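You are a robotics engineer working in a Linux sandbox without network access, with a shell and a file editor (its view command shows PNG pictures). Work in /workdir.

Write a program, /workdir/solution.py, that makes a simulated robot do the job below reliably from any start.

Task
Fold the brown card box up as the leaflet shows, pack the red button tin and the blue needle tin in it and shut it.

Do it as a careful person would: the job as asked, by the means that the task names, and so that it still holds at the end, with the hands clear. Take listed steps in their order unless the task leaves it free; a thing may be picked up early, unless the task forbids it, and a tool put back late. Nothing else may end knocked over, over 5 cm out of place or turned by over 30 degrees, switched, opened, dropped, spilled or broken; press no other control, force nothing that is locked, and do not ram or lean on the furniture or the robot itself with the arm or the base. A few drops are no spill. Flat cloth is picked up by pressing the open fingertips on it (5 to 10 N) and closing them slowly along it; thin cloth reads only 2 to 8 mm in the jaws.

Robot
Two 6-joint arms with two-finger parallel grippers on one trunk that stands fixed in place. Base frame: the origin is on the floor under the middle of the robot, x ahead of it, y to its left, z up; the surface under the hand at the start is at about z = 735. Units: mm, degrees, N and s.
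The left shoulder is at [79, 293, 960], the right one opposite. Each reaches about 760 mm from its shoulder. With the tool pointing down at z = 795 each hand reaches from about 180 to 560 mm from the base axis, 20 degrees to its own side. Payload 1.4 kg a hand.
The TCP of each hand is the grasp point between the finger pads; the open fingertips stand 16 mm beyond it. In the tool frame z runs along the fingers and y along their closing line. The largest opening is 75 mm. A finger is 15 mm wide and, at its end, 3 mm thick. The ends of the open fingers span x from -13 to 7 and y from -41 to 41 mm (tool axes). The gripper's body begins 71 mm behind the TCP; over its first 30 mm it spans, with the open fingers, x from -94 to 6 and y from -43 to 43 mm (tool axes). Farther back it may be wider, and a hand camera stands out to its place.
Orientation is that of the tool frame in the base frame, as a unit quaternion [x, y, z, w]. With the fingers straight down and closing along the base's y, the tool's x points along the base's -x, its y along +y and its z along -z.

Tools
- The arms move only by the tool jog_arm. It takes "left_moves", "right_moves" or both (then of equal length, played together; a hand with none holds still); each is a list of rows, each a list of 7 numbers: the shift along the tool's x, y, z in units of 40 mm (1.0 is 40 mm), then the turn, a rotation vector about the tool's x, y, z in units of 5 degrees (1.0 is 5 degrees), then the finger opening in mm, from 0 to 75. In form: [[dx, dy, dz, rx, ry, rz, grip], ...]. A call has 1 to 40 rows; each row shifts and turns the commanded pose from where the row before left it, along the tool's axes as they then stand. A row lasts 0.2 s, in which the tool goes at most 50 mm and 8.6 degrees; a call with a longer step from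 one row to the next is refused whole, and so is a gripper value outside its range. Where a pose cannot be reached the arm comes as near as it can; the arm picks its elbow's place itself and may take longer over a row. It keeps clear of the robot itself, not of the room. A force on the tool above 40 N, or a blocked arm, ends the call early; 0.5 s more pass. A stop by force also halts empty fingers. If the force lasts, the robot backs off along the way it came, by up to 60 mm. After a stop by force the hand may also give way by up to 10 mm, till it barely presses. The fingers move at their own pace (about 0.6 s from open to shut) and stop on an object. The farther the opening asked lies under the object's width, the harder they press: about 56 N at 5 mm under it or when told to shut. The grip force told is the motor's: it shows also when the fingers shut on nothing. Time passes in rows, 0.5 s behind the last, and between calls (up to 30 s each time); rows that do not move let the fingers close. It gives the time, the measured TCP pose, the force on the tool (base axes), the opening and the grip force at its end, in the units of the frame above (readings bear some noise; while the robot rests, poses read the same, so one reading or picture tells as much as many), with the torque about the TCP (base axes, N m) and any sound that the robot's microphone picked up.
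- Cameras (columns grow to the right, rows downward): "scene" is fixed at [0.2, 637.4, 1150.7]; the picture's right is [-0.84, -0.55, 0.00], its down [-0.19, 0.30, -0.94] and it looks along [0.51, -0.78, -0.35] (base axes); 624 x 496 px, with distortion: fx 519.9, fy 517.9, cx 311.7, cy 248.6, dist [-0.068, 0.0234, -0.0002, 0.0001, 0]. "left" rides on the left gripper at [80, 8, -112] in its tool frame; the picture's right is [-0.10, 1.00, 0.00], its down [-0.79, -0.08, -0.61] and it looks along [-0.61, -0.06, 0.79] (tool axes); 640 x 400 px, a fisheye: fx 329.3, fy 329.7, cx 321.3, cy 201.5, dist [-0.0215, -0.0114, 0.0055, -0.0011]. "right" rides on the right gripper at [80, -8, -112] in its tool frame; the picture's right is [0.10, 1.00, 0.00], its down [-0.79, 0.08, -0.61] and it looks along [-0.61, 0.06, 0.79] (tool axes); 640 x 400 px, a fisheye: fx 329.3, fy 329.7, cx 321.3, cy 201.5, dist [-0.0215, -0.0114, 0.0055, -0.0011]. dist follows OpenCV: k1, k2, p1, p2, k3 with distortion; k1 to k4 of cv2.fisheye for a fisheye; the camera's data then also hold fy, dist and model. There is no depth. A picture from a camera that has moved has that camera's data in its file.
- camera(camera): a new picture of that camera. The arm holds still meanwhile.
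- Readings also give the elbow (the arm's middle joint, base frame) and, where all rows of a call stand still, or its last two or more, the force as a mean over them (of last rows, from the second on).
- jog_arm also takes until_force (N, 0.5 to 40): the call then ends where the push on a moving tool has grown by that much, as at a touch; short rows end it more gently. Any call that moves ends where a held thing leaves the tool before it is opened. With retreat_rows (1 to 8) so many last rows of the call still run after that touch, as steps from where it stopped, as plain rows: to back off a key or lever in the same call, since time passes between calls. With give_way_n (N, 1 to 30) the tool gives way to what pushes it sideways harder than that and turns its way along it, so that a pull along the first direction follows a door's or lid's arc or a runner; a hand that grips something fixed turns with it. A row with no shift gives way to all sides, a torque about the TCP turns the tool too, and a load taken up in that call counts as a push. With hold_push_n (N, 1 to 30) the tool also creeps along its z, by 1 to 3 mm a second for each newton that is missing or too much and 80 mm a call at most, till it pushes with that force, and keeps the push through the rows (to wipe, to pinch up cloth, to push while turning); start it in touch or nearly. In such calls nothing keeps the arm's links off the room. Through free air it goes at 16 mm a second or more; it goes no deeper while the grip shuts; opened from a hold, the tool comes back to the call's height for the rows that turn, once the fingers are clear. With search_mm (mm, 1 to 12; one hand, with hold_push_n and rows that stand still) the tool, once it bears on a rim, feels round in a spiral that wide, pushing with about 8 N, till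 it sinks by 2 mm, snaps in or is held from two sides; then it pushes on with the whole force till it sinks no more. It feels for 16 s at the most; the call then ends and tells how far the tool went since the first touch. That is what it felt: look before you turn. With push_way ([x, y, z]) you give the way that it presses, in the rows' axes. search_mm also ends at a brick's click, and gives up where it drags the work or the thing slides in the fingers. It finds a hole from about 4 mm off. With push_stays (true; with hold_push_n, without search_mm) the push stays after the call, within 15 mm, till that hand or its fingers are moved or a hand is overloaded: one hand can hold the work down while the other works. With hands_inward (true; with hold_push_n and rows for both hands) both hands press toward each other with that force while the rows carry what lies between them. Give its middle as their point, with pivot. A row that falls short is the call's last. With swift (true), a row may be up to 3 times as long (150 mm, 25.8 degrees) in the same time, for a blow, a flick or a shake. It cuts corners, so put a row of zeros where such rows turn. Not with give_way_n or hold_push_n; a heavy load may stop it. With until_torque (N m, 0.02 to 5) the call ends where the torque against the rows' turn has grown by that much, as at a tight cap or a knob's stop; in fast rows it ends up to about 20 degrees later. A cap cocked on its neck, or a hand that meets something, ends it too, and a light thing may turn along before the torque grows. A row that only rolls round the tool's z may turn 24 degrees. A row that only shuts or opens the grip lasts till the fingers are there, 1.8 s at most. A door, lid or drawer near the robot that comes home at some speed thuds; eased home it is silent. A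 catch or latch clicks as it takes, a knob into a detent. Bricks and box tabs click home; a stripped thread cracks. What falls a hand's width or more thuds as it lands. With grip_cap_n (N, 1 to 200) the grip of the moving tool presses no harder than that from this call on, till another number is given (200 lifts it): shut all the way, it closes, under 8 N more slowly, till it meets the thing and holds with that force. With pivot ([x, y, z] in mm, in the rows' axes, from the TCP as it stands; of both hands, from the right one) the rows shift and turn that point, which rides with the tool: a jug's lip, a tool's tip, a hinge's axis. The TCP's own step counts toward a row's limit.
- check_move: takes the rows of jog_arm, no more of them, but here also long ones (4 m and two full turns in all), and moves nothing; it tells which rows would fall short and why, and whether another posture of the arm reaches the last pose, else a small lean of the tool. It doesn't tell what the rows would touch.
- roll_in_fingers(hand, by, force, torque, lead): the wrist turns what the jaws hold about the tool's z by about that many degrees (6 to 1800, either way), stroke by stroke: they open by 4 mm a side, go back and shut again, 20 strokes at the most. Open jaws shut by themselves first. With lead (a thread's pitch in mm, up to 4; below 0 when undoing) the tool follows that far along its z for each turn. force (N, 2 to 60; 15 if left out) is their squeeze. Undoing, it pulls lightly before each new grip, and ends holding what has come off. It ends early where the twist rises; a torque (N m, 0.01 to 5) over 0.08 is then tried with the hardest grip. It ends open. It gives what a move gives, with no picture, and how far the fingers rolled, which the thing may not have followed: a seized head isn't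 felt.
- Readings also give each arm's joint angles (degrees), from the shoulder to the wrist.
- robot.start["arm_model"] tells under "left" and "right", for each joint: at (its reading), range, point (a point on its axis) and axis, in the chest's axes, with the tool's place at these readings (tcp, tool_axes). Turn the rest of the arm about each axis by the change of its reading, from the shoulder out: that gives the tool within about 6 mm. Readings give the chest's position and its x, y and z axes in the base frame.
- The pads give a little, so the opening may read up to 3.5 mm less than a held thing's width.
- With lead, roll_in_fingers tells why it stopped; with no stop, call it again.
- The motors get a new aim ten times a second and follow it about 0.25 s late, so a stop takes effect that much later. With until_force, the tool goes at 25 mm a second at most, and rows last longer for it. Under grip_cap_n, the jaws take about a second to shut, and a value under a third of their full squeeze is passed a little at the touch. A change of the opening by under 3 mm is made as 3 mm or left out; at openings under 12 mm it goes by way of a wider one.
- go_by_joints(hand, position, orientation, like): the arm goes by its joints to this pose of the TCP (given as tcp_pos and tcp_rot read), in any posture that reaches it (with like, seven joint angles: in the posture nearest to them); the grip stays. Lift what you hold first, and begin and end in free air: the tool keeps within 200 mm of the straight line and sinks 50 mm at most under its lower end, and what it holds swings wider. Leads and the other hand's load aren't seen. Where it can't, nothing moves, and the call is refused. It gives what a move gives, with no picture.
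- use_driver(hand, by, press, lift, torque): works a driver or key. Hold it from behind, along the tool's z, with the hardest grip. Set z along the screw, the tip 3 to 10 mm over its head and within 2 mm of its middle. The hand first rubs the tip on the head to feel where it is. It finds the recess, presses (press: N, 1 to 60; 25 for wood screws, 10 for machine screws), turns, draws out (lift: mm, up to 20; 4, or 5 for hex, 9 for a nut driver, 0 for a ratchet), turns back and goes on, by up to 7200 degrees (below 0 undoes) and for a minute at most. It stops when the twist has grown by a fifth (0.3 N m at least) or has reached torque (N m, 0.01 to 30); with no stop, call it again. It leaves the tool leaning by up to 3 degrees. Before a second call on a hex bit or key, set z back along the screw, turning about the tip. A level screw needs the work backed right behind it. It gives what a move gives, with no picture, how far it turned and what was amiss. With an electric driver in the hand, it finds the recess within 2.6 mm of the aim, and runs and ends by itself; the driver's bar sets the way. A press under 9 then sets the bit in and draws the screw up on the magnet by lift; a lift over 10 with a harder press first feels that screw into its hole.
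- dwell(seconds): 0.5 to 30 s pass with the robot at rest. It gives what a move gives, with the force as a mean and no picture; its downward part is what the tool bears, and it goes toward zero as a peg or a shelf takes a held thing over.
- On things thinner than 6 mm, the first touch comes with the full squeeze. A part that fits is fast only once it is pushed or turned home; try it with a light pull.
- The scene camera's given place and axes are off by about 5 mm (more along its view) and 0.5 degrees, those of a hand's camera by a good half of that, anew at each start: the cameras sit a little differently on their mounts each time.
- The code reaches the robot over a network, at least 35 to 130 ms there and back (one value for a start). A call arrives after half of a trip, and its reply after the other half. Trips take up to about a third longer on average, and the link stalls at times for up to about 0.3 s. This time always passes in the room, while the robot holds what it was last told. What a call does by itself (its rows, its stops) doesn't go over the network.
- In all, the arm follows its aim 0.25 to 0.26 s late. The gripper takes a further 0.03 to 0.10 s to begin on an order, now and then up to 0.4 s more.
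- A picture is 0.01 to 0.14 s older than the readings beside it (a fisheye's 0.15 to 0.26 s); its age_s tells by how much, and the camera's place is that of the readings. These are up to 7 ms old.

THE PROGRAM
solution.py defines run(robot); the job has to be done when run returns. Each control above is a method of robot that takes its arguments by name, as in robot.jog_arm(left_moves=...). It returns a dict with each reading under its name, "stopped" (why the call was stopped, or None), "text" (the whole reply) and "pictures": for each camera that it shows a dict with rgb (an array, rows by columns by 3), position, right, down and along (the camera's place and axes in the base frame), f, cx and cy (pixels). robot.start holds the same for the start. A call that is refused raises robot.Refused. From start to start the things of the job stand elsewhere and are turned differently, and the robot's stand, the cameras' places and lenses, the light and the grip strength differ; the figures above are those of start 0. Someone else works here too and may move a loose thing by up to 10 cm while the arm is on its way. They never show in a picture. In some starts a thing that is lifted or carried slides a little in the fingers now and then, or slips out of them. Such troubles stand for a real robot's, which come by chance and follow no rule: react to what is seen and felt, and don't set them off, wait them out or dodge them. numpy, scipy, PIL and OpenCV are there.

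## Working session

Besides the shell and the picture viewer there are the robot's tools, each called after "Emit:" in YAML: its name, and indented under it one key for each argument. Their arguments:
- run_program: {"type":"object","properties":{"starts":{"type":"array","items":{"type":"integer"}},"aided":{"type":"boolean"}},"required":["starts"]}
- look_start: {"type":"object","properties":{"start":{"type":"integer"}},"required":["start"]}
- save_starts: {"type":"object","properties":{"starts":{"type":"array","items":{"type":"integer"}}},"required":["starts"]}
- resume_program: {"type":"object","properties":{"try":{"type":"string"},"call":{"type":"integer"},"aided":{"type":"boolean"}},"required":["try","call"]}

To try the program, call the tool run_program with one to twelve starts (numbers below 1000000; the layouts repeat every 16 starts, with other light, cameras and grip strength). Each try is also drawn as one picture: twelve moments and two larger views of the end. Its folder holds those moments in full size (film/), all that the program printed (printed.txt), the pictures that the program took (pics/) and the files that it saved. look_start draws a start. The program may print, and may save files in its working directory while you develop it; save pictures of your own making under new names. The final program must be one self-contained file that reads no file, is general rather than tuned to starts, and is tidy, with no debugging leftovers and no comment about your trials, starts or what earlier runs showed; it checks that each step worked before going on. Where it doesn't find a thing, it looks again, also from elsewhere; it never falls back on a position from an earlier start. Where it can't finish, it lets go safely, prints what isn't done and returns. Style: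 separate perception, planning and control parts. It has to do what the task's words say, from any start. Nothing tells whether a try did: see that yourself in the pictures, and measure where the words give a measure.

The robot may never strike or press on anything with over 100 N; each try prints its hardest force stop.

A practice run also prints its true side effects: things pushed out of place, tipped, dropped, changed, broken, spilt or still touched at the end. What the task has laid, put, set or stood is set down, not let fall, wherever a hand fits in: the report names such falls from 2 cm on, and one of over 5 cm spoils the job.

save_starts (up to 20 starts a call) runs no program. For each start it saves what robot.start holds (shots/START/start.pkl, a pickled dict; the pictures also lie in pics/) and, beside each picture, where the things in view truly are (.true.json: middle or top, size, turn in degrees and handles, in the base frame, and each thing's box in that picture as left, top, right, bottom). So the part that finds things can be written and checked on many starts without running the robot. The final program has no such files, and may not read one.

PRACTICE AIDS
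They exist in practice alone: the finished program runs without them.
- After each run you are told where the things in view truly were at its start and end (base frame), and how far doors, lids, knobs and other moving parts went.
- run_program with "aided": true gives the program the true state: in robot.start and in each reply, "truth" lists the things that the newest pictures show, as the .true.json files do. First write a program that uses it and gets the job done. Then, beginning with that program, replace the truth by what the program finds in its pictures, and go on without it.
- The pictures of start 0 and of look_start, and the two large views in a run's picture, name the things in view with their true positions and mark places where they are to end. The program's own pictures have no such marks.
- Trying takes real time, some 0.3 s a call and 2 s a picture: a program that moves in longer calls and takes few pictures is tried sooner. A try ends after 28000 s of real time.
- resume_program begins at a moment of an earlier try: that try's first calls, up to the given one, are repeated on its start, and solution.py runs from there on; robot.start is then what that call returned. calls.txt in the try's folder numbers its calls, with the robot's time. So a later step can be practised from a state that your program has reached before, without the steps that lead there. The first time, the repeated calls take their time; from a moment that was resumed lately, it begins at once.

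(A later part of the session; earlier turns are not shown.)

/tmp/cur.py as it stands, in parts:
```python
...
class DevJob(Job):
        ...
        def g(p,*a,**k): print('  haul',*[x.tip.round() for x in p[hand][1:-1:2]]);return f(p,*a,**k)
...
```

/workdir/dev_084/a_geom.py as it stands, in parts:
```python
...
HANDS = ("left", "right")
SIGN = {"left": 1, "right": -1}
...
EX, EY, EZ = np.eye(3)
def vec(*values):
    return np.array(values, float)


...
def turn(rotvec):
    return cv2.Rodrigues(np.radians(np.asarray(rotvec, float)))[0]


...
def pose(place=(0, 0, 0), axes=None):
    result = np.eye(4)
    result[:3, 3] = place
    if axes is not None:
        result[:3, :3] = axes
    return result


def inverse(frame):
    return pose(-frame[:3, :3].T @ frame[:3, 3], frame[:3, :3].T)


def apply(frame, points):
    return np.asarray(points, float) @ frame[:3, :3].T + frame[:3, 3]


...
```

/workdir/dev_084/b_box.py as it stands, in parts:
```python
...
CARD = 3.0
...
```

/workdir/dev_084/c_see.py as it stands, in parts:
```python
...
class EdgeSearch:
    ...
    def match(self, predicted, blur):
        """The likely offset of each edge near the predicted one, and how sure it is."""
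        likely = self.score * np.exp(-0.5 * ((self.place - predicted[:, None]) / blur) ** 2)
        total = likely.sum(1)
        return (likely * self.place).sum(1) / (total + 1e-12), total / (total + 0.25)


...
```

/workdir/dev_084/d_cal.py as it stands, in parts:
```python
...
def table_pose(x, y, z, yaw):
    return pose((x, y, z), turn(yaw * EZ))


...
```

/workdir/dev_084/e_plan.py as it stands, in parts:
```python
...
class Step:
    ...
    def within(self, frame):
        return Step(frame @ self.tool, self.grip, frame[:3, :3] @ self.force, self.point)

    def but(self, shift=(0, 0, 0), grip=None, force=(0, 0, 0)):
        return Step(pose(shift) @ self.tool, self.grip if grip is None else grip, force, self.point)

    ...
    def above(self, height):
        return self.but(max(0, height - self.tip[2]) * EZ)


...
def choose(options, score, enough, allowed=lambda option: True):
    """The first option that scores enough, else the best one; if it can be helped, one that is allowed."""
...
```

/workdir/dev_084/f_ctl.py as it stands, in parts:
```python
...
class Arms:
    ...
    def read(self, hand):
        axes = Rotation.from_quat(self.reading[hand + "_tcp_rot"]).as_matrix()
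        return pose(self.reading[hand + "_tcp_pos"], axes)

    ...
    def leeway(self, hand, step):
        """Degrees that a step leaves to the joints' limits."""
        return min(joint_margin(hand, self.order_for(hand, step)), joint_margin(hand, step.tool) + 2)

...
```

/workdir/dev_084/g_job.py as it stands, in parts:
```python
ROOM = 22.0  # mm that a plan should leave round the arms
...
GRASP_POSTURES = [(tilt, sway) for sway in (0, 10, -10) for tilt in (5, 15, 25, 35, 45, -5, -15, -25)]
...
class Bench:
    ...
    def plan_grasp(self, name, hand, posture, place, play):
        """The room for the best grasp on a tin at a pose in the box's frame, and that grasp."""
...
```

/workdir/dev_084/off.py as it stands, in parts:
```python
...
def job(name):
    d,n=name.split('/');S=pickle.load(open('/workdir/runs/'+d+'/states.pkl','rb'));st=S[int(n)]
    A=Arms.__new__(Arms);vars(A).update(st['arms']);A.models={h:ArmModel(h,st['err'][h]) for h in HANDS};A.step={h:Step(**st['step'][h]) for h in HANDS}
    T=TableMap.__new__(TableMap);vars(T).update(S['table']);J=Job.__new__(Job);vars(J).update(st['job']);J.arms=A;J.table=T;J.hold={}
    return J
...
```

Emit:
run_program:
  starts: [95,96,97,98,99,100]

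```text
start 95: the program ran to its end; ended at 1045 s after 675 calls; force stops 0; side effects: none; picture: runs/087_start95/film.png
truly, at the start (base frame, mm): brown card box middle [436.0, 18.0, 736.0], turned -71.0 degrees; red button tin middle [403.0, 270.0, 744.0], turned -58.0 degrees; brown card box inside top [437.0, 19.0, 738.0], turned -71.0 degrees; blue needle tin middle [393.0, -268.0, 744.0], turned -95.0 degrees; brown card box right front ear middle [371.0, -110.0, 736.0], turned to -0.0 degrees (shut 90.0, open 0.0); brown card box inner wall middle [287.0, -32.0, 736.0], turned to 0.0 degrees (shut 90.0, open 0.0); brown card box wall top middle [313.0, -23.0, 736.0], turned to -0.0 degrees (shut 90.0, open 0.0); brown card box front wall middle [340.0, -14.0, 736.0], turned to -0.0 degrees (shut 90.0, open 0.0); brown card box left front ear middle [306.0, 81.0, 736.0], turned to -0.0 degrees (shut 90.0, open 0.0); brown card box right side middle [468.0, -78.0, 736.0], turned to -0.0 degrees (shut 90.0, open 0.0); brown card box left side middle [403.0, 114.0, 736.0], turned to -0.0 degrees (shut 90.0, open 0.0); brown card box right back ear middle [563.0, -45.0, 736.0], turned to 0.0 degrees (shut 90.0, open 0.0); brown card box left back ear middle [499.0, 146.0, 736.0], turned to 0.0 degrees (shut 90.0, open 0.0); brown card box back wall middle [532.0, 51.0, 736.0], turned to -0.0 degrees (shut 90.0, open 0.0); brown card box right lid wing middle [654.0, -4.0, 736.0], turned to 0.0 degrees (shut 90.0, open 0.0); brown card box left lid wing middle [596.0, 168.0, 736.0], turned to 0.0 degrees (shut 90.0, open 0.0)
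truly, at the end (base frame, mm): brown card box middle [410.0, 52.0, 736.0], turned -158.0 degrees; brown card box wall top middle [383.0, 121.0, 786.0], turned to 88.5 degrees (shut 90.0, open 0.0); brown card box lid flap middle [386.0, 113.0, 766.0], turned to 87.1 degrees (shut 90.0, open 0.0); brown card box front wall middle [381.0, 124.0, 761.0], turned to 89.4 degrees (shut 90.0, open 0.0); brown card box inner wall middle [384.0, 117.0, 761.0], turned to 90.7 degrees (shut 90.0, open 0.0); brown card box right back ear middle [393.0, -34.0, 761.0], turned to 89.8 degrees (shut 90.0, open 0.0); brown card box lid middle [413.0, 46.0, 786.0], turned to 92.5 degrees (shut 90.0, open 0.0); brown card box right lid wing middle [345.0, 21.0, 767.0], turned to 88.9 degrees (shut 90.0, open 0.0); brown card box back wall middle [440.0, -20.0, 761.0], turned to 87.4 degrees (shut 90.0, open 0.0); brown card box right side middle [340.0, 24.0, 761.0], turned to 90.0 degrees (shut 90.0, open 0.0); brown card box left side middle [481.0, 81.0, 761.0], turned to 90.1 degrees (shut 90.0, open 0.0)
truly, parts that move: brown card box right front ear turns from 90 (shut) to 0 (open) degrees: -0 at the start, -66 to 142.4 on the way, 89.6 at the end; brown card box inner wall turns from 90 (shut) to 0 (open) degrees: 0 at the start, -0.3 to 110.8 on the way, 90.7 at the end; brown card box wall top turns from 90 (shut) to 0 (open) degrees: -0 at the start, -0.3 to 95.2 on the way, 88.5 at the end; brown card box front wall turns from 90 (shut) to 0 (open) degrees: -0 at the start, -0 to 90.6 on the way, 89.4 at the end; brown card box left front ear turns from 90 (shut) to 0 (open) degrees: -0 at the start, -68.9 to 144 on the way, 89.6 at the end; brown card box right side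 turns from 90 (shut) to 0 (open) degrees: -0 at the start, -0 to 157 on the way, 90 at the end; brown card box left side turns from 90 (shut) to 0 (open) degrees: -0 at the start, -0 to 157.8 on the way, 90.1 at the end; brown card box right back ear turns from 90 (shut) to 0 (open) degrees: 0 at the start, -65.9 to 165.8 on the way, 89.8 at the end
The box is folded up, packed and shut.

start 96: the program ran to its end; ended at 1011 s after 638 calls; force stops 0; side effects: none; picture: runs/087_start96/film.png
truly, at the start (base frame, mm): brown card box middle [432.0, 23.0, 736.0], turned -123.0 degrees; red button tin middle [431.0, 241.0, 744.0], turned -92.0 degrees; brown card box inside top [433.0, 22.0, 738.0], turned -123.0 degrees; blue needle tin middle [398.0, -252.0, 744.0], turned -105.0 degrees; brown card box right side middle [376.0, -62.0, 736.0], turned to -0.0 degrees (shut 90.0, open 0.0); brown card box right front ear middle [290.0, -5.0, 736.0], turned to -0.0 degrees (shut 90.0, open 0.0); brown card box right back ear middle [460.0, -117.0, 736.0], turned to 0.0 degrees (shut 90.0, open 0.0); brown card box front wall middle [347.0, 79.0, 736.0], turned to -0.0 degrees (shut 90.0, open 0.0); brown card box wall top middle [324.0, 94.0, 736.0], turned to -0.0 degrees (shut 90.0, open 0.0); brown card box back wall middle [516.0, -33.0, 736.0], turned to -0.0 degrees (shut 90.0, open 0.0); brown card box inner wall middle [301.0, 109.0, 736.0], turned to 0.0 degrees (shut 90.0, open 0.0); brown card box right lid wing middle [549.0, -163.0, 736.0], turned to 0.0 degrees (shut 90.0, open 0.0); brown card box left side middle [487.0, 107.0, 736.0], turned to -0.0 degrees (shut 90.0, open 0.0); brown card box lid middle [596.0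, -86.0, 736.0], turned to 0.0 degrees (shut 90.0, open 0.0); brown card box left front ear middle [402.0, 164.0, 736.0], turned to -0.0 degrees (shut 90.0, open 0.0); brown card box left back ear middle [571.0, 52.0, 736.0], turned to 0.0 degrees (shut 90.0, open 0.0)
truly, at the end (base frame, mm): brown card box middle [416.0, 52.0, 736.0], turned -159.0 degrees; brown card box inside top [417.0, 51.0, 738.0], turned -159.0 degrees; brown card box wall top middle [390.0, 121.0, 786.0], turned to 87.9 degrees (shut 90.0, open 0.0); brown card box front wall middle [388.0, 124.0, 761.0], turned to 89.4 degrees (shut 90.0, open 0.0); brown card box inner wall middle [391.0, 117.0, 762.0], turned to 91.3 degrees (shut 90.0, open 0.0); brown card box lid flap middle [393.0, 113.0, 759.0], turned to 84.7 degrees (shut 90.0, open 0.0); brown card box lid middle [419.0, 46.0, 782.0], turned to 95.0 degrees (shut 90.0, open 0.0); brown card box right back ear middle [397.0, -34.0, 761.0], turned to 89.5 degrees (shut 90.0, open 0.0); brown card box right lid wing middle [351.0, 22.0, 763.0], turned to 90.0 degrees (shut 90.0, open 0.0); brown card box right side middle [345.0, 25.0, 761.0], turned to 90.3 degrees (shut 90.0, open 0.0); brown card box back wall middle [444.0, -20.0, 761.0], turned to 87.6 degrees (shut 90.0, open 0.0); brown card box left side middle [487.0, 80.0, 761.0], turned to 90.4 degrees (shut 90.0, open 0.0)
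truly, parts that move: brown card box right side turns from 90 (shut) to 0 (open) degrees: -0 at the start, -0 to 160.7 on the way, 90.3 at the end; brown card box right front ear turns from 90 (shut) to 0 (open) degrees: -0 at the start, -78.1 to 145.8 on the way, 89.6 at the end; brown card box right back ear turns from 90 (shut) to 0 (open) degrees: 0 at the start, -78.1 to 163.3 on the way, 89.5 at the end; brown card box front wall turns from 90 (shut) to 0 (open) degrees: -0 at the start, -0 to 90.6 on the way, 89.4 at the end; brown card box wall top turns from 90 (shut) to 0 (open) degrees: -0 at the start, -0 to 97.3 on the way, 87.9 at the end; brown card box back wall turns from 90 (shut) to 0 (open) degrees: -0 at the start, -0.6 to 90.7 on the way, 87.6 at the end; brown card box inner wall turns from 90 (shut) to 0 (open) degrees: 0 at the start, 0 to 110.2 on the way, 91.3 at the end; brown card box right lid wing turns from 90 (shut) to 0 (open) degrees: 0 at the start, 0 to 164.4 on the way, 90 at the end
The box is folded up, packed and shut.

start 97: the program ran to its end; ended at 979 s after 638 calls; force stops 0; side effects: none; picture: runs/087_start97/film.png
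truly, at the start (base frame, mm): brown card box middle [425.0, -14.0, 736.0], turned -98.0 degrees; red button tin middle [391.0, 259.0, 744.0], turned -91.0 degrees; brown card box inside top [427.0, -14.0, 738.0], turned -98.0 degrees; blue needle tin middle [417.0, -256.0, 744.0], turned -70.0 degrees; brown card box left front ear middle [337.0, 100.0, 736.0], turned to -0.0 degrees (shut 90.0, open 0.0); brown card box wall top middle [297.0, 3.0, 736.0], turned to -0.0 degrees (shut 90.0, open 0.0); brown card box front wall middle [325.0, -1.0, 736.0], turned to -0.0 degrees (shut 90.0, open 0.0); brown card box inner wall middle [270.0, 7.0, 736.0], turned to 0.0 degrees (shut 90.0, open 0.0); brown card box left side middle [439.0, 86.0, 736.0], turned to -0.0 degrees (shut 90.0, open 0.0); brown card box right front ear middle [310.0, -101.0, 736.0], turned to -0.0 degrees (shut 90.0, open 0.0); brown card box left back ear middle [538.0, 73.0, 736.0], turned to 0.0 degrees (shut 90.0, open 0.0); brown card box right side middle [412.0, -114.0, 736.0], turned to -0.0 degrees (shut 90.0, open 0.0); brown card box back wall middle [526.0, -28.0, 736.0], turned to -0.0 degrees (shut 90.0, open 0.0); brown card box right back ear middle [512.0, -128.0, 736.0], turned to 0.0 degrees (shut 90.0, open 0.0); brown card box left lid wing middle [636.0, 49.0, 736.0], turned to 0.0 degrees (shut 90.0, open 0.0); brown card box lid middle [621.0, -40.0, 736.0], turned to 0.0 degrees (shut 90.0, open 0.0)
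truly, at the end (base frame, mm): brown card box middle [414.0, 62.0, 736.0], turned -157.0 degrees; brown card box wall top middle [385.0, 130.0, 786.0], turned to 88.0 degrees (shut 90.0, open 0.0); brown card box lid flap middle [388.0, 122.0, 766.0], turned to 87.1 degrees (shut 90.0, open 0.0); brown card box front wall middle [384.0, 133.0, 761.0], turned to 89.4 degrees (shut 90.0, open 0.0); brown card box inner wall middle [386.0, 126.0, 762.0], turned to 91.1 degrees (shut 90.0, open 0.0); brown card box lid middle [417.0, 55.0, 786.0], turned to 92.5 degrees (shut 90.0, open 0.0); brown card box right back ear middle [398.0, -25.0, 761.0], turned to 89.7 degrees (shut 90.0, open 0.0); brown card box right lid wing middle [349.0, 30.0, 767.0], turned to 88.8 degrees (shut 90.0, open 0.0); brown card box right side middle [343.0, 32.0, 761.0], turned to 90.1 degrees (shut 90.0, open 0.0); brown card box back wall middle [444.0, -9.0, 761.0], turned to 87.4 degrees (shut 90.0, open 0.0); brown card box left side middle [484.0, 92.0, 761.0], turned to 90.0 degrees (shut 90.0, open 0.0); brown card box left back ear middle [488.0, 14.0, 761.0], turned to 89.4 degrees (shut 90.0, open 0.0)
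truly, parts that move: brown card box left front ear turns from 90 (shut) to 0 (open) degrees: -0 at the start, -68.6 to 145.9 on the way, 89.6 at the end; brown card box wall top turns from 90 (shut) to 0 (open) degrees: -0 at the start, -0.6 to 97.1 on the way, 88 at the end; brown card box front wall turns from 90 (shut) to 0 (open) degrees: -0 at the start, -0 to 90.6 on the way, 89.4 at the end; brown card box inner wall turns from 90 (shut) to 0 (open) degrees: 0 at the start, -0.4 to 110.8 on the way, 91.1 at the end; brown card box left side turns from 90 (shut) to 0 (open) degrees: -0 at the start, -0 to 157.8 on the way, 90 at the end; brown card box right front ear turns from 90 (shut) to 0 (open) degrees: -0 at the start, -75.6 to 145.4 on the way, 89.6 at the end; brown card box left back ear turns from 90 (shut) to 0 (open) degrees: 0 at the start, -68.6 to 165.9 on the way, 89.4 at the end; brown card box right side turns from 90 (shut) to 0 (open) degrees: -0 at the start, -0 to 159.9 on the way, 90.1 at the end
The box is folded up, packed and shut.

start 98: the program ran to its end; ended at 1080 s after 633 calls; force stops 0; side effects: none; picture: runs/087_start98/film.png
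truly, at the start (base frame, mm): brown card box middle [399.0, 91.0, 736.0], turned -87.0 degrees; red button tin middle [358.0, 321.0, 744.0], turned -97.0 degrees; brown card box inside top [400.0, 91.0, 738.0], turned -87.0 degrees; blue needle tin middle [367.0, -118.0, 744.0], turned -61.0 degrees; brown card box right front ear middle [301.0, -15.0, 736.0], turned to -0.0 degrees (shut 90.0, open 0.0); brown card box right side middle [403.0, -10.0, 736.0], turned to -0.0 degrees (shut 90.0, open 0.0); brown card box left front ear middle [292.0, 187.0, 736.0], turned to -0.0 degrees (shut 90.0, open 0.0); brown card box front wall middle [297.0, 86.0, 736.0], turned to -0.0 degrees (shut 90.0, open 0.0); brown card box wall top middle [270.0, 85.0, 736.0], turned to -0.0 degrees (shut 90.0, open 0.0); brown card box left side middle [394.0, 192.0, 736.0], turned to -0.0 degrees (shut 90.0, open 0.0); brown card box inner wall middle [242.0, 84.0, 736.0], turned to 0.0 degrees (shut 90.0, open 0.0); brown card box right back ear middle [504.0, -6.0, 736.0], turned to 0.0 degrees (shut 90.0, open 0.0); brown card box left back ear middle [495.0, 196.0, 736.0], turned to 0.0 degrees (shut 90.0, open 0.0); brown card box back wall middle [500.0, 95.0, 736.0], turned to -0.0 degrees (shut 90.0, open 0.0); brown card box right lid wing middle [603.0, 9.0, 736.0], turned to 0.0 degrees (shut 90.0, open 0.0); brown card box left lid wing middle [595.0, 191.0, 736.0], turned to 0.0 degrees (shut 90.0, open 0.0)
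truly, at the end (base frame, mm): brown card box middle [423.0, 58.0, 736.0], turned -157.0 degrees; brown card box wall top middle [395.0, 126.0, 786.0], turned to 88.3 degrees (shut 90.0, open 0.0); brown card box lid flap middle [398.0, 118.0, 765.0], turned to 87.1 degrees (shut 90.0, open 0.0); brown card box front wall middle [393.0, 129.0, 761.0], turned to 89.4 degrees (shut 90.0, open 0.0); brown card box inner wall middle [396.0, 122.0, 762.0], turned to 90.9 degrees (shut 90.0, open 0.0); brown card box right back ear middle [407.0, -28.0, 761.0], turned to 90.8 degrees (shut 90.0, open 0.0); brown card box lid middle [426.0, 52.0, 785.0], turned to 92.6 degrees (shut 90.0, open 0.0); brown card box right lid wing middle [358.0, 26.0, 767.0], turned to 88.8 degrees (shut 90.0, open 0.0); brown card box back wall middle [454.0, -13.0, 761.0], turned to 87.6 degrees (shut 90.0, open 0.0); brown card box right side middle [353.0, 28.0, 761.0], turned to 90.0 degrees (shut 90.0, open 0.0); brown card box left lid wing middle [489.0, 82.0, 767.0], turned to 96.6 degrees (shut 90.0, open 0.0); brown card box left side middle [494.0, 88.0, 761.0], turned to 90.5 degrees (shut 90.0, open 0.0)
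truly, parts that move: brown card box right front ear turns from 90 (shut) to 0 (open) degrees: -0 at the start, -74 to 145.2 on the way, 89.6 at the end; brown card box right side turns from 90 (shut) to 0 (open) degrees: -0 at the start, -0 to 159.4 on the way, 90 at the end; brown card box left front ear turns from 90 (shut) to 0 (open) degrees: -0 at the start, -75 to 147.4 on the way, 89.6 at the end; brown card box front wall turns from 90 (shut) to 0 (open) degrees: -0 at the start, -0 to 90.5 on the way, 89.4 at the end; brown card box wall top turns from 90 (shut) to 0 (open) degrees: -0 at the start, -1.4 to 96.7 on the way, 88.3 at the end; brown card box left side turns from 90 (shut) to 0 (open) degrees: -0 at the start, -0 to 159.8 on the way, 90.5 at the end; brown card box inner wall turns from 90 (shut) to 0 (open) degrees: 0 at the start, -1 to 102.9 on the way, 90.9 at the end; brown card box right back ear turns from 90 (shut) to 0 (open) degrees: 0 at the start, -73.9 to 162.6 on the way, 90.8 at the end
The box is folded up, packed and shut.

start 99: the program ran to its end; ended at 987 s after 637 calls; force stops 0; side effects: none; picture: runs/087_start99/film.png
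truly, at the start (base frame, mm): brown card box middle [453.0, -28.0, 736.0], turned -121.0 degrees; red button tin middle [614.0, 155.0, 744.0], turned -143.0 degrees; brown card box inside top [454.0, -29.0, 738.0], turned -121.0 degrees; blue needle tin middle [301.0, -177.0, 744.0], turned -105.0 degrees; brown card box right side middle [401.0, -114.0, 736.0], turned to -0.0 degrees (shut 90.0, open 0.0); brown card box right back ear middle [487.0, -166.0, 736.0], turned to 0.0 degrees (shut 90.0, open 0.0); brown card box right front ear middle [313.0, -61.0, 736.0], turned to -0.0 degrees (shut 90.0, open 0.0); brown card box inner wall middle [318.0, 53.0, 736.0], turned to 0.0 degrees (shut 90.0, open 0.0); brown card box wall top middle [342.0, 39.0, 736.0], turned to -0.0 degrees (shut 90.0, open 0.0); brown card box left front ear middle [417.0, 112.0, 736.0], turned to -0.0 degrees (shut 90.0, open 0.0); brown card box front wall middle [366.0, 25.0, 736.0], turned to -0.0 degrees (shut 90.0, open 0.0); brown card box back wall middle [539.0, -80.0, 736.0], turned to -0.0 degrees (shut 90.0, open 0.0); brown card box right lid wing middle [578.0, -209.0, 736.0], turned to 0.0 degrees (shut 90.0, open 0.0); brown card box left side middle [505.0, 59.0, 736.0], turned to -0.0 degrees (shut 90.0, open 0.0); brown card box lid middle [622.0, -129.0, 736.0], turned to 0.0 degrees (shut 90.0, open 0.0); brown card box left back ear middle [591.0, 7.0, 736.0], turned to 0.0 degrees (shut 90.0, open 0.0)
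truly, at the end (base frame, mm): brown card box middle [403.0, 36.0, 736.0], turned -158.0 degrees; brown card box wall top middle [376.0, 104.0, 786.0], turned to 88.5 degrees (shut 90.0, open 0.0); brown card box front wall middle [375.0, 107.0, 761.0], turned to 89.4 degrees (shut 90.0, open 0.0); brown card box lid flap middle [379.0, 96.0, 765.0], turned to 86.9 degrees (shut 90.0, open 0.0); brown card box inner wall middle [377.0, 100.0, 761.0], turned to 90.7 degrees (shut 90.0, open 0.0); brown card box right back ear middle [385.0, -51.0, 761.0], turned to 89.7 degrees (shut 90.0, open 0.0); brown card box lid middle [406.0, 29.0, 785.0], turned to 92.8 degrees (shut 90.0, open 0.0); brown card box back wall middle [433.0, -36.0, 761.0], turned to 87.5 degrees (shut 90.0, open 0.0); brown card box right lid wing middle [338.0, 5.0, 766.0], turned to 89.4 degrees (shut 90.0, open 0.0); brown card box right side middle [332.0, 7.0, 761.0], turned to 89.5 degrees (shut 90.0, open 0.0); brown card box left lid wing middle [470.0, 58.0, 767.0], turned to 97.2 degrees (shut 90.0, open 0.0); brown card box left side middle [475.0, 65.0, 761.0], turned to 89.5 degrees (shut 90.0, open 0.0)
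truly, parts that move: brown card box right side turns from 90 (shut) to 0 (open) degrees: -0 at the start, -0 to 160.2 on the way, 89.5 at the end; brown card box right back ear turns from 90 (shut) to 0 (open) degrees: 0 at the start, -76.4 to 163 on the way, 89.7 at the end; brown card box right front ear turns from 90 (shut) to 0 (open) degrees: -0 at the start, -76.4 to 146.5 on the way, 89.6 at the end; brown card box inner wall turns from 90 (shut) to 0 (open) degrees: 0 at the start, -0.3 to 103 on the way, 90.7 at the end; brown card box wall top turns from 90 (shut) to 0 (open) degrees: -0 at the start, -0.6 to 96.8 on the way, 88.5 at the end; brown card box left front ear turns from 90 (shut) to 0 (open) degrees: -0 at the start, -58.4 to 149.3 on the way, 89.6 at the end; brown card box front wall turns from 90 (shut) to 0 (open) degrees: -0 at the start, -0 to 90.5 on the way, 89.4 at the end; brown card box back wall turns from 90 (shut) to 0 (open) degrees: -0 at the start, -0.1 to 90.7 on the way, 87.5 at the end
The box is folded up, packed and shut.

start 100: the program ran to its end; ended at 1033 s after 675 calls; force stops 0; side effects: none; picture: runs/087_start100/film.png
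truly, at the start (base frame, mm): brown card box middle [455.0, -79.0, 736.0], turned -103.0 degrees; red button tin middle [413.0, 127.0, 744.0], turned -103.0 degrees; brown card box inside top [456.0, -80.0, 738.0], turned -103.0 degrees; blue needle tin middle [439.0, -339.0, 744.0], turned -79.0 degrees; small orange t-shirt middle [601.0, 468.0, 766.0], its own corners (two of the hem, then the upper outer ends) [[569.0, 457.0, 744.0], [595.0, 450.0, 736.0], [659.0, 382.0, 736.0], [574.0, 568.0, 737.0]], the middle of its top edge [645.0, 485.0, 737.0], 21% lying open; small folded t-shirt middle [408.0, 727.0, 766.0], turned -89.0 degrees; small folded t-shirt middle [407.0, 730.0, 745.0], turned -91.0 degrees; brown card box right front ear middle [331.0, -154.0, 736.0], turned to -0.0 degrees (shut 90.0, open 0.0)
truly, at the end (base frame, mm): brown card box middle [417.0, 45.0, 736.0], turned -159.0 degrees; brown card box wall top middle [391.0, 114.0, 786.0], turned to 88.4 degrees (shut 90.0, open 0.0); brown card box front wall middle [390.0, 117.0, 761.0], turned to 89.4 degrees (shut 90.0, open 0.0); brown card box lid flap middle [394.0, 106.0, 765.0], turned to 86.9 degrees (shut 90.0, open 0.0); brown card box inner wall middle [392.0, 110.0, 761.0], turned to 90.8 degrees (shut 90.0, open 0.0); brown card box right back ear middle [398.0, -41.0, 761.0], turned to 89.7 degrees (shut 90.0, open 0.0); brown card box lid middle [420.0, 39.0, 785.0], turned to 92.8 degrees (shut 90.0, open 0.0); brown card box right lid wing middle [351.0, 16.0, 766.0], turned to 88.8 degrees (shut 90.0, open 0.0); brown card box back wall middle [445.0, -27.0, 761.0], turned to 87.4 degrees (shut 90.0, open 0.0); brown card box right side middle [346.0, 18.0, 761.0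], turned to 90.1 degrees (shut 90.0, open 0.0); brown card box left side middle [489.0, 73.0, 761.0], turned to 90.2 degrees (shut 90.0, open 0.0); small orange t-shirt middle [601.0, 468.0, 766.0], its own corners (two of the hem, then the upper outer ends) [[569.0, 457.0, 744.0], [595.0, 450.0, 736.0], [659.0, 382.0, 736.0], [574.0, 568.0, 737.0]], the middle of its top edge [645.0, 485.0, 737.0], 21% lying open
truly, parts that move: brown card box right front ear turns from 90 (shut) to 0 (open) degrees: -0 at the start, -73.5 to 145 on the way, 89.6 at the end; brown card box right side turns from 90 (shut) to 0 (open) degrees: -0 at the start, -0 to 159.3 on the way, 90.1 at the end; brown card box front wall turns from 90 (shut) to 0 (open) degrees: -0 at the start, -0 to 90.6 on the way, 89.4 at the end; brown card box wall top turns from 90 (shut) to 0 (open) degrees: -0 at the start, -1.6 to 97.1 on the way, 88.4 at the end; brown card box inner wall turns from 90 (shut) to 0 (open) degrees: 0 at the start, -1.8 to 110.4 on the way, 90.8 at the end; brown card box right back ear turns from 90 (shut) to 0 (open) degrees: 0 at the start, -73.5 to 163.9 on the way, 89.7 at the end; brown card box left front ear turns from 90 (shut) to 0 (open) degrees: -0 at the start, -71.6 to 146.2 on the way, 89.6 at the end; brown card box back wall turns from 90 (shut) to 0 (open) degrees: -0 at the start, -0.4 to 90.7 on the way, 87.4 at the end
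packing the blue tin: a move fell short (out of reach)
packing the blue tin: the blue tin is not in the jaws
The box is folded up, packed and shut.
```

```bash
cd /workdir; s=100; n=$(grep -m1 go_by runs/087_start$s/calls.txt | cut -d' ' -f1); awk -v n=$n '$1>n-12&&$1<n+62{printf "%s:%s:%s ",$1,$2,substr($4,1,3)}' runs/087_start$s/calls.txt; echo; ls runs/087_start100/pics/*.png | tail -32 | xargs -n1 basename | tr '\n' ' '
```

```text
545:857.5:jog 546:859.9:jog 547:862.9:jog 548:867.4:jog 549:869.5:jog 550:869.6:che 551:871.0:jog 552:871.7:jog 553:871.8:che 554:873.6:jog 555:875.0:jog 556:875.9:go_ 557:876.6:go_ 558:876.7:che 559:877.7:jog 560:881.5:jog 561:882.7:jog 562:882.8:cam 563:882.9:cam 564:883.5:che 565:884.5:jog 566:886.8:jog 567:888.0:jog 568:888.1:cam 569:888.2:cam 570:888.2:cam 571:888.8:che 572:888.9:che 573:889.9:jog 574:893.6:jog 575:894.8:jog 576:894.9:cam 577:895.0:che 578:896.0:jog 579:898.2:jog 580:899.6:jog 581:902.0:jog 582:906.8:jog 583:906.9:che 584:908.2:jog 585:909.0:jog 586:909.1:che 587:911.1:jog 588:912.5:jog 589:912.6:che 590:913.5:jog 591:917.3:jog 592:918.5:jog 593:918.6:cam 594:918.7:cam 595:919.3:che 596:920.3:jog 597:922.5:jog 598:923.7:jog 599:923.8:cam 600:923.9:cam 601:923.9:cam 602:924.5:che 603:924.7:che 604:925.7:jog 605:929.5:jog 606:931.0:jog 607:931.1:cam 608:931.3:che 609:932.5:jog 610:934.7:jog 611:936.3:jog 612:938.6:jog 613:941.6:jog 614:947.8:jog 615:947.9:cam 616:951.4:jog 617:953.6:jog 
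577_left.png 578_right.png 584_scene.png 585_left.png 586_right.png 592_right.png 613_left.png 614_right.png 619_scene.png 620_left.png 621_right.png 627_left.png 644_left.png 645_right.png 650_scene.png 651_left.png 652_right.png 658_right.png 666_left.png 673_left.png 674_right.png 679_scene.png 680_left.png 681_right.png 688_right.png 689_left.png 696_left.png 710_left.png 711_right.png 718_left.png 726_left.png 727_right.png 
```

```bash
cd /workdir; python3 - <<'E'
import cv2,numpy as np
d='runs/087_start100/pics/'
I=[cv2.imread(d+n+'.png') for n in ('614_right','627_left','645_right','658_right')]
cv2.imwrite('v/m087a.png',np.vstack([np.hstack(I[:2]),np.hstack(I[2:])]))
E
```

```text
(no output)
```

View /workdir/v/m087a.png

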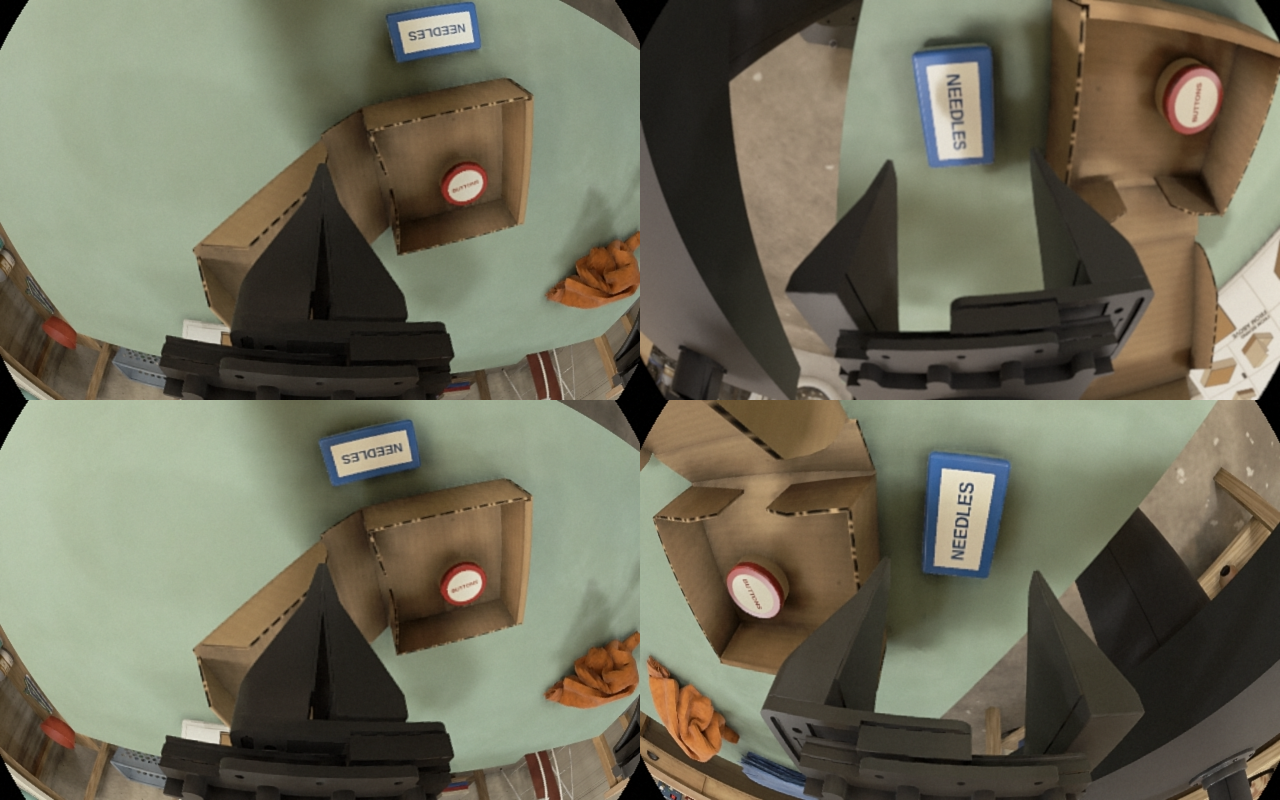

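```bash
cd /workdir; cat > /tmp/gate.py <<'E'
exec(open('/workdir/dev/off.py').read())
import glob,re
for f in sorted(glob.glob('runs/079_*/out.txt')+glob.glob('runs/082_*/out.txt')):
    L=open(f).read().split('\n');n=None
    for name in ('red','blue'):
        for l in L:
            if l.startswith(('TINS','LOOK')): n=l.split()[1]
            if l.startswith('  carry '+name) and n and int(n)>400: break
        else: continue
        J=job(f.split('/')[1]+'/'+n);s=SIGN[J.lid_hand];goal=table_pose(*{'blue':(14,27*s),'red':(-13,-32*s)}[name],CARD/2,0)
        source = apply(inverse(J.box), J.tins[name][:3, 3])
        gate = min((vec(-15, 135 * s, 0), vec(-140, 0, 0)), key=lambda place: np.linalg.norm(place - source))
        def grasps(hand, posture): return (J.plan_grasp(name, hand, posture, inverse(J.box) @ J.tins[name], 21), J.plan_grasp(name, hand, posture[:1], goal, 6))
        def merit(option):
            tilt, sway = option[1]
            return min(room for room, _ in grasps(*option)) + min(tilt, 0) - abs(sway) / 2
        hands = HANDS if J.tins[name][1, 3] > 0 else HANDS[::-1]
        hand, posture = choose(product(hands, GRASP_POSTURES), merit, ROOM)
        (r1,take),(r2,put)=grasps(hand,posture);w=put.but(gate-goal[:3,3]).above(32)
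        lw=lambda st:round(J.arms.leeway(hand,st.within(J.box)))
        turned=[lw(w.within(pose(w.tip,turn(a*EZ))@pose(-w.tip))) for a in (-20,20)]
        print(f[5:16],name,hand[0],posture,round(r1),round(r2),'leeway take/put/gate',lw(take),lw(put),lw(w),turned,end=' | ' if name=='red' else '\n')
E
python3 /tmp/gate.py | sed 's/leeway take.put.gate//g; s/| 0.._start..//'; for r in 079_start67 079_start73 082_start84; do tail -22 runs/$r/out.txt | tr -s ' ' | grep -v "locate\|^real\|DONE" | sed -E 's/ (ls|rs|lbe|rbe|lfe|rfe|front|top|inner|lw|rw)=-?[0-9/]+//g; s/<[^>]*>//' | head -13 | cut -c1-110; echo; done
```

```text
079_start67 red l (45, 0) 15 25  23 37 40 [27, 16]  blue r (5, 0) 47 34  27 25 39 [38, 40]
079_start68 red l (5, 0) 59 39  34 23 16 [-5, 36]  blue r (5, 0) 72 27  39 22 36 [35, 37]
079_start69 red l (5, 0) 48 39  27 25 17 [-4, 37]  blue r (5, 0) 76 25  37 21 36 [35, 37]
079_start70 red l (5, 0) 82 39  47 26 18 [-2, 38]  blue r (5, 0) 82 34  35 22 37 [36, 38]
079_start71 red l (5, 0) 82 39  35 24 16 [-5, 36]  blue r (5, 0) 80 34  27 21 36 [35, 37]
079_start72 red l (5, 0) 82 39  34 27 19 [-2, 39]  blue r (5, 0) 82 34  48 21 36 [35, 37]
079_start73 red l (5, 0) 47 39  27 25 17 [-4, 37]  blue r (5, 0) 82 33  36 23 38 [37, 39]
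079_start74 red l (5, 0) 82 39  32 24 16 [-5, 36]  blue r (5, 0) 82 34  47 23 37 [36, 38]
079_start75 red l (5, 0) 82 39  42 24 16 [-5, 36]  blue r (5, 0) 82 30  43 22 37 [36, 38]
079_start79 red l (5, 0) 82 39  40 27 19 [-2, 39]  blue r (5, 0) 70 34  30 23 37 [36, 38]
082_start76 red l (5, 0) 82 39  34 25 17 [-4, 37]  blue r (5, 0) 79 34  44 23 37 [36, 38]
082_start77 red l (5, 0) 82 39  47 21 13 [-7, 33]  blue r (5, 0) 82 34  46 21 36 [35, 37]
082_start78 blue r (5, 0) 82 34  47 38 48 [47, 49]
082_start80 blue r (5, 0) 82 34  38 33 45 [45, 44]
082_start81 red l (5, 0) 82 39  45 27 19 [-2, 39]  blue r (5, 0) 82 34  47 22 37 [36, 38]
082_start82 red l (5, 0) 82 39  48 24 16 [-4, 37]  blue r (5, 0) 79 34  35 22 37 [36, 38]
082_start83 red l (5, 10) 27 39  13 27 20 [-1, 40]  blue r (5, 0) 49 34  27 25 39 [38, 40]
082_start84 red l (5, 0) 62 39  33 23 16 [-5, 36]  blue r (5, 0) 71 31  39 23 37 [37, 38]
 652 l [-111. 0.3 99.1] e[0.5 0.3 0.1] F[-1 -3 -1] w9.4/0.0N 
SIGHT 653 droop 58/58 back=88/90 flap=70/65 [ 8.4 1.9 -0.6]
 654 r [23.3 -2.5 77. ] e[-2.7 -2.5 2.2] F[2 0 4] lid=65
 655 l [-56. -2.2 79.8] e[ 0.9 -2.2 3.1] F[-6 -3 2] r [22.4 -2.5 75.6] e[-3.6 -2.5 0.9] F[ 2 -3 2] flap=117 li
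 656 l [-59.4 0.6 62.2] e[3.8 0.6 5.6] F[-1 0 2] r [21.3 -2.3 72. ] e[-2.7 -2.3 1.7] F[3 2 3] flap=115 lid=71
 657 l [-61.7 -0.3 55.3] e[ 2.4 -0.3 2.3] F[-1 0 0] r [17.9 -1.5 66.2] e[-3.9 -1.5 3.3] F[ 4 -3 5]  lid=75
 658 l [-62.6 -0.2 54.6] e[ 1.5 -0.2 1.6] F[-3 0 0] r [16.1 -0.9 60.8] e[-4.5 -0.9 7.8] F[ 5 -3 8]  flap=120 l
 659 l [-103.2 1.5 78.1] e[0.9 1.5 0. ] F[ 3 1 -2]  flap=96 lid=82
 660 r [19. -0.3 50.5] e[-1.4 -0.3 0.3] F[-1 -2 2] back=88 flap=88 lid=92
 662 r [23.7 -1. 61.5] e[-1.6 -1. -0.8] F[-1 0 -3] 
 663 r [ 44.3 0.7 117.9] e[-1.1 0.7 -2.4] F[-1 0 -1] 
LOOK 669 t1067 [410 41 y-68] q0.89 back=88/88 lid=93/92 flap=62/87
 tin 669 blue [ 234. -175.] y120 fit 0.23 ([381.0, 15.0, 747.0], 112.0, 0)

 654 l [-112.4 -0.9 99.2] e[-0.9 -0.9 0.2] F[ 0 2 -3] 
SIGHT 655 droop 58/58 back=88/90 flap=65/62 [ 4.8 2.1 -1.1]
 656 r [25.8 -2.2 78. ] e[-1.2 -2.2 0.8] F[ 0 -1 2] lid=63
 657 l [-54.8 -0.3 80.6] e[ 2. -0.3 3.8] F[-5 -2 0] r [24.1 -3. 76.9] e[-2.9 -3. -0.4] F[3 1 2]  flap=107 lid=
 658 l [-59.2 0.8 65.9] e[2.5 0.8 3.7] F[-1 0 2] r [21.7 -2.3 69.7] e[-1.6 -2.3 2.3] F[ 4 -4 6] lid=72
 659 l [-62.4 0.4 54.9] e[1.7 0.4 1.9] F[-2 0 3] r [19.6 -1.7 63.8] e[-2.2 -1.7 1. ] F[ 3 -2 4]  flap=103 lid=
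 660 l [-62.9 0.2 54.4] e[1.2 0.2 1.3] F[-2 0 1] r [19. -2. 59.6] e[-1.8 -2. 2.7] F[ 5 -4 6] lid=81
 661 l [-104.3 1.3 78.4] e[-0.2 1.3 0.4] F[ 2 2 -3]  flap=96
 662 r [20.3 -1.5 49.1] e[-0.1 -1.5 -2.3] F[ 1 -5 3] back=88 flap=86 lid=93
 664 r [22.7 -0.7 61.4] e[-2.7 -0.7 -2. ] F[ 0 2 -2] 
 665 r [ 44. 0.4 120.2] e[-1.3 0.4 -1.2] F[-1 3 -2] 
LOOK 671 t1064 [408 52 y-67] q0.87 back=86/88 lid=94/94 flap=53/86
 tin 671 blue [449. -18.] y2 fit 0.26 ([378.0, 31.0, 747.0], 112.0, 0)

 637 r [30.6 0.9 85.2] e[0.7 0.9 2.8] F[2 1 4] lid=56
 638 l [-111.6 -0.7 99.6] e[-0.1 -0.7 0.6] F[ 0 -2 -3] w9.1/0.0N 
SIGHT 639 droop 57/56 back=88/91 flap=69/65 [4.4 0.5 0.9]
 640 r [25.5 0.7 75.6] e[0. 0.7 2.1] F[ 1 -5 4] lid=66
 641 l [-55.8 0.7 79.6] e[1.1 0.7 2.8] F[-6 -2 2] r [24.8 0.5 74. ] e[-0.7 0.5 0.4] F[ 2 -1 2]  back=87 flap=1
 642 l [-59.1 1.3 60.1] e[4.2 1.3 3.8] F[-2 0 3] r [23.2 0.5 68.5] e[0.3 0.5 2.2] F[ 2 -3 2]  flap=102 lid=79
 643 l [-61.6 0.6 55.1] e[2.5 0.6 2.1] F[-3 -1 3] r [21.4 0.4 61.6] e[0.1 0.4 2.8] F[ 2 -5 4] flap=98 lid=84
 644 l [-104.4 2.2 77. ] e[-0.2 2.2 -1. ] F[ 3 2 -2]  flap=92
 645 r [21.2 0.7 54.4] e[0.5 0.7 1. ] F[0 0 3] flap=89 lid=90
 647 r [25.6 1. 63.9] e[-0.1 1. -1.5] F[ 0 -4 -1] 
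 648 r [ 47.1 1.9 119.6] e[ 1.5 1.9 -3.8] F[ 0 0 -2] 
LOOK 654 t1016 [412 48 y-69] q0.79 back=87/87 lid=94/90 flap=60/89
 tin 654 blue [ 237. -181.] y122 fit 0.23 ([397.0, 18.0, 747.0], 111.0, 0)
```

```bash
cd /workdir; cat > /tmp/lid.py <<'E'
import glob,re
for f in sorted(glob.glob('runs/07[5-9]_*/out.txt')+glob.glob('runs/082_*/out.txt')):
    L=open(f).read().split('\n');I=[i for i,l in enumerate(L) if l.startswith('SIGHT')]
    if not I: continue
    lid=None;out=[]
    for l in L[I[-1]:]:
        if l.startswith('LOOK'): m=re.search(r'lid=(\d+/\d+)',l);out.append('LOOK '+(m[1] if m else ''));continue
        m=re.search(r' lid=(\d+)',l);lid=m[1] if m else lid
        m=re.match(r'\s+\d+ r \[(.*?)\] e\[(.*?)\]',l)
        if m:
            z,e=[float(g.split()[2]) for g in m.groups()]
            if z-e<70 and int(lid)>78: out.append(f'z{z:.0f}(ord {z-e:.0f}) {lid}')
    print(f[5:16],*out[-4:])
E
python3 /tmp/lid.py; grep -n "^LID_\|^DROOP_RATE" dev/*.py; grep -n "def is_shut" -A4 dev/*.py; grep -n "def closing_step" -A10 dev/e_plan.py; grep -n "def home_legs" -A8 dev/e_plan.py
```

```text
075_start51 z50(ord 51) 92 z62(ord 63) 92 LOOK 92/93 LOOK 91/93
075_start60 z50(ord 50) 91 z60(ord 62) 91 LOOK 93/92 LOOK 94/95
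075_start61 z45(ord 41) 95 z52(ord 53) 95 LOOK 96/95 LOOK 97/95
075_start62 z54(ord 55) 91 z63(ord 67) 91 LOOK 93/91 LOOK 94/93
075_start64 z54(ord 54) 90 z63(ord 66) 90 LOOK 94/90 LOOK 94/93
075_start65 z46(ord 47) 95 z56(ord 59) 95 LOOK 97/95 LOOK 94/95
075_start66 z47(ord 47) 93 z56(ord 59) 93 LOOK 92/93 LOOK 93/93
079_start67 z50(ord 50) 92 z62(ord 62) 92 LOOK 93/92 LOOK 94/92
079_start68 z51(ord 51) 93 z61(ord 63) 93 LOOK 94/93 LOOK 94/93
079_start69 z52(ord 51) 91 z62(ord 63) 91 LOOK 93/91 LOOK 94/93
079_start70 z52(ord 51) 91 z60(ord 63) 91 LOOK 94/91 LOOK 90/93
079_start71 z52(ord 53) 91 z63(ord 65) 91 LOOK 94/91 LOOK 94/93
079_start72 z58(ord 57) 88 z67(ord 69) 88 LOOK 93/88 LOOK 95/93
079_start73 z49(ord 51) 93 z61(ord 63) 93 LOOK 94/94 LOOK 94/94
079_start74 z47(ord 49) 94 z58(ord 61) 94 LOOK 97/94 LOOK 95/94
079_start75 z52(ord 51) 91 z61(ord 63) 91 LOOK 94/91 LOOK 94/93
079_start79 z50(ord 49) 92 z60(ord 61) 92 LOOK 95/92 LOOK 94/93
082_start76 z52(ord 51) 90 z62(ord 63) 90 LOOK 94/90 LOOK 94/93
082_start77 z48(ord 51) 93 z57(ord 63) 93 LOOK 96/93 LOOK 95/93
082_start81 z52(ord 51) 90 z60(ord 63) 90 LOOK 93/90 LOOK 93/92
082_start82 z50(ord 51) 92 z59(ord 63) 92 LOOK 93/92 LOOK 93/92
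082_start83 z55(ord 54) 88 z64(ord 66) 88 LOOK 88/88 LOOK 94/92
082_start84 z54(ord 53) 90 z64(ord 65) 90 LOOK 94/90 LOOK 94/93
dev/b_box.py:12:LID_X = HALF + WALL
dev/e_plan.py:10:LID_LOWERED, LID_READY, LID_TUCKED = 62, 65, 80  # the lid's droop before, while and after its flap is tucked in
dev/e_plan.py:11:DROOP_RATE = 0.95  # degrees for each mm that the finger on the lid sinks
dev/b_box.py:83:def is_shut(folds, gape):
dev/b_box.py-84-    return folds["back"] > 80 and droop(folds) > 90 - gape
dev/b_box.py-85-
dev/b_box.py-86-
dev/b_box.py-87-def panel_frames(folds):
444:def closing_step(way, tilt, lid, push=0.0):
445-    """The lid's hand goes on from the end of the lowering; it also pushes toward the front."""
446-    step = lid_step(90, lid, 80, way, tilt, lean=np.interp(lid, (70, 90), (35, 28)), opening=75)
447-    return step.but(BACK_PLAY * EX, force=step.force - push * EX)
448-
449-
450-def tuck_legs(flap, way, tilt):
451-    """Legs that hold the front wall down, leave it, rise before the lid, bend its flap in and leave that."""
452-    axes = edge_axes("front", way, tilt, 40)
453-    press = tip_at(vec(-71.5, 0, WALL), axes, 8, -np.sign(axes[0, 1]), (4, 0, -14))
454-    bending = [flap_step(LID_READY + 2, angle, way, tilt, np.interp(angle, (flap, 100), (0, 1)))
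370:def home_legs(way, tilt):
371-    """One finger presses the lid down till the other meets the front wall's top."""
372-    return press_legs(tip_at(vec(-60, 0, WALL + CARD / 2), edge_axes("front", way, tilt, 0), 24), 10)
373-
374-
375-def steps_of(legs):
376-    return [step for speed, steps in legs if speed for step in steps]
377-
378-
```

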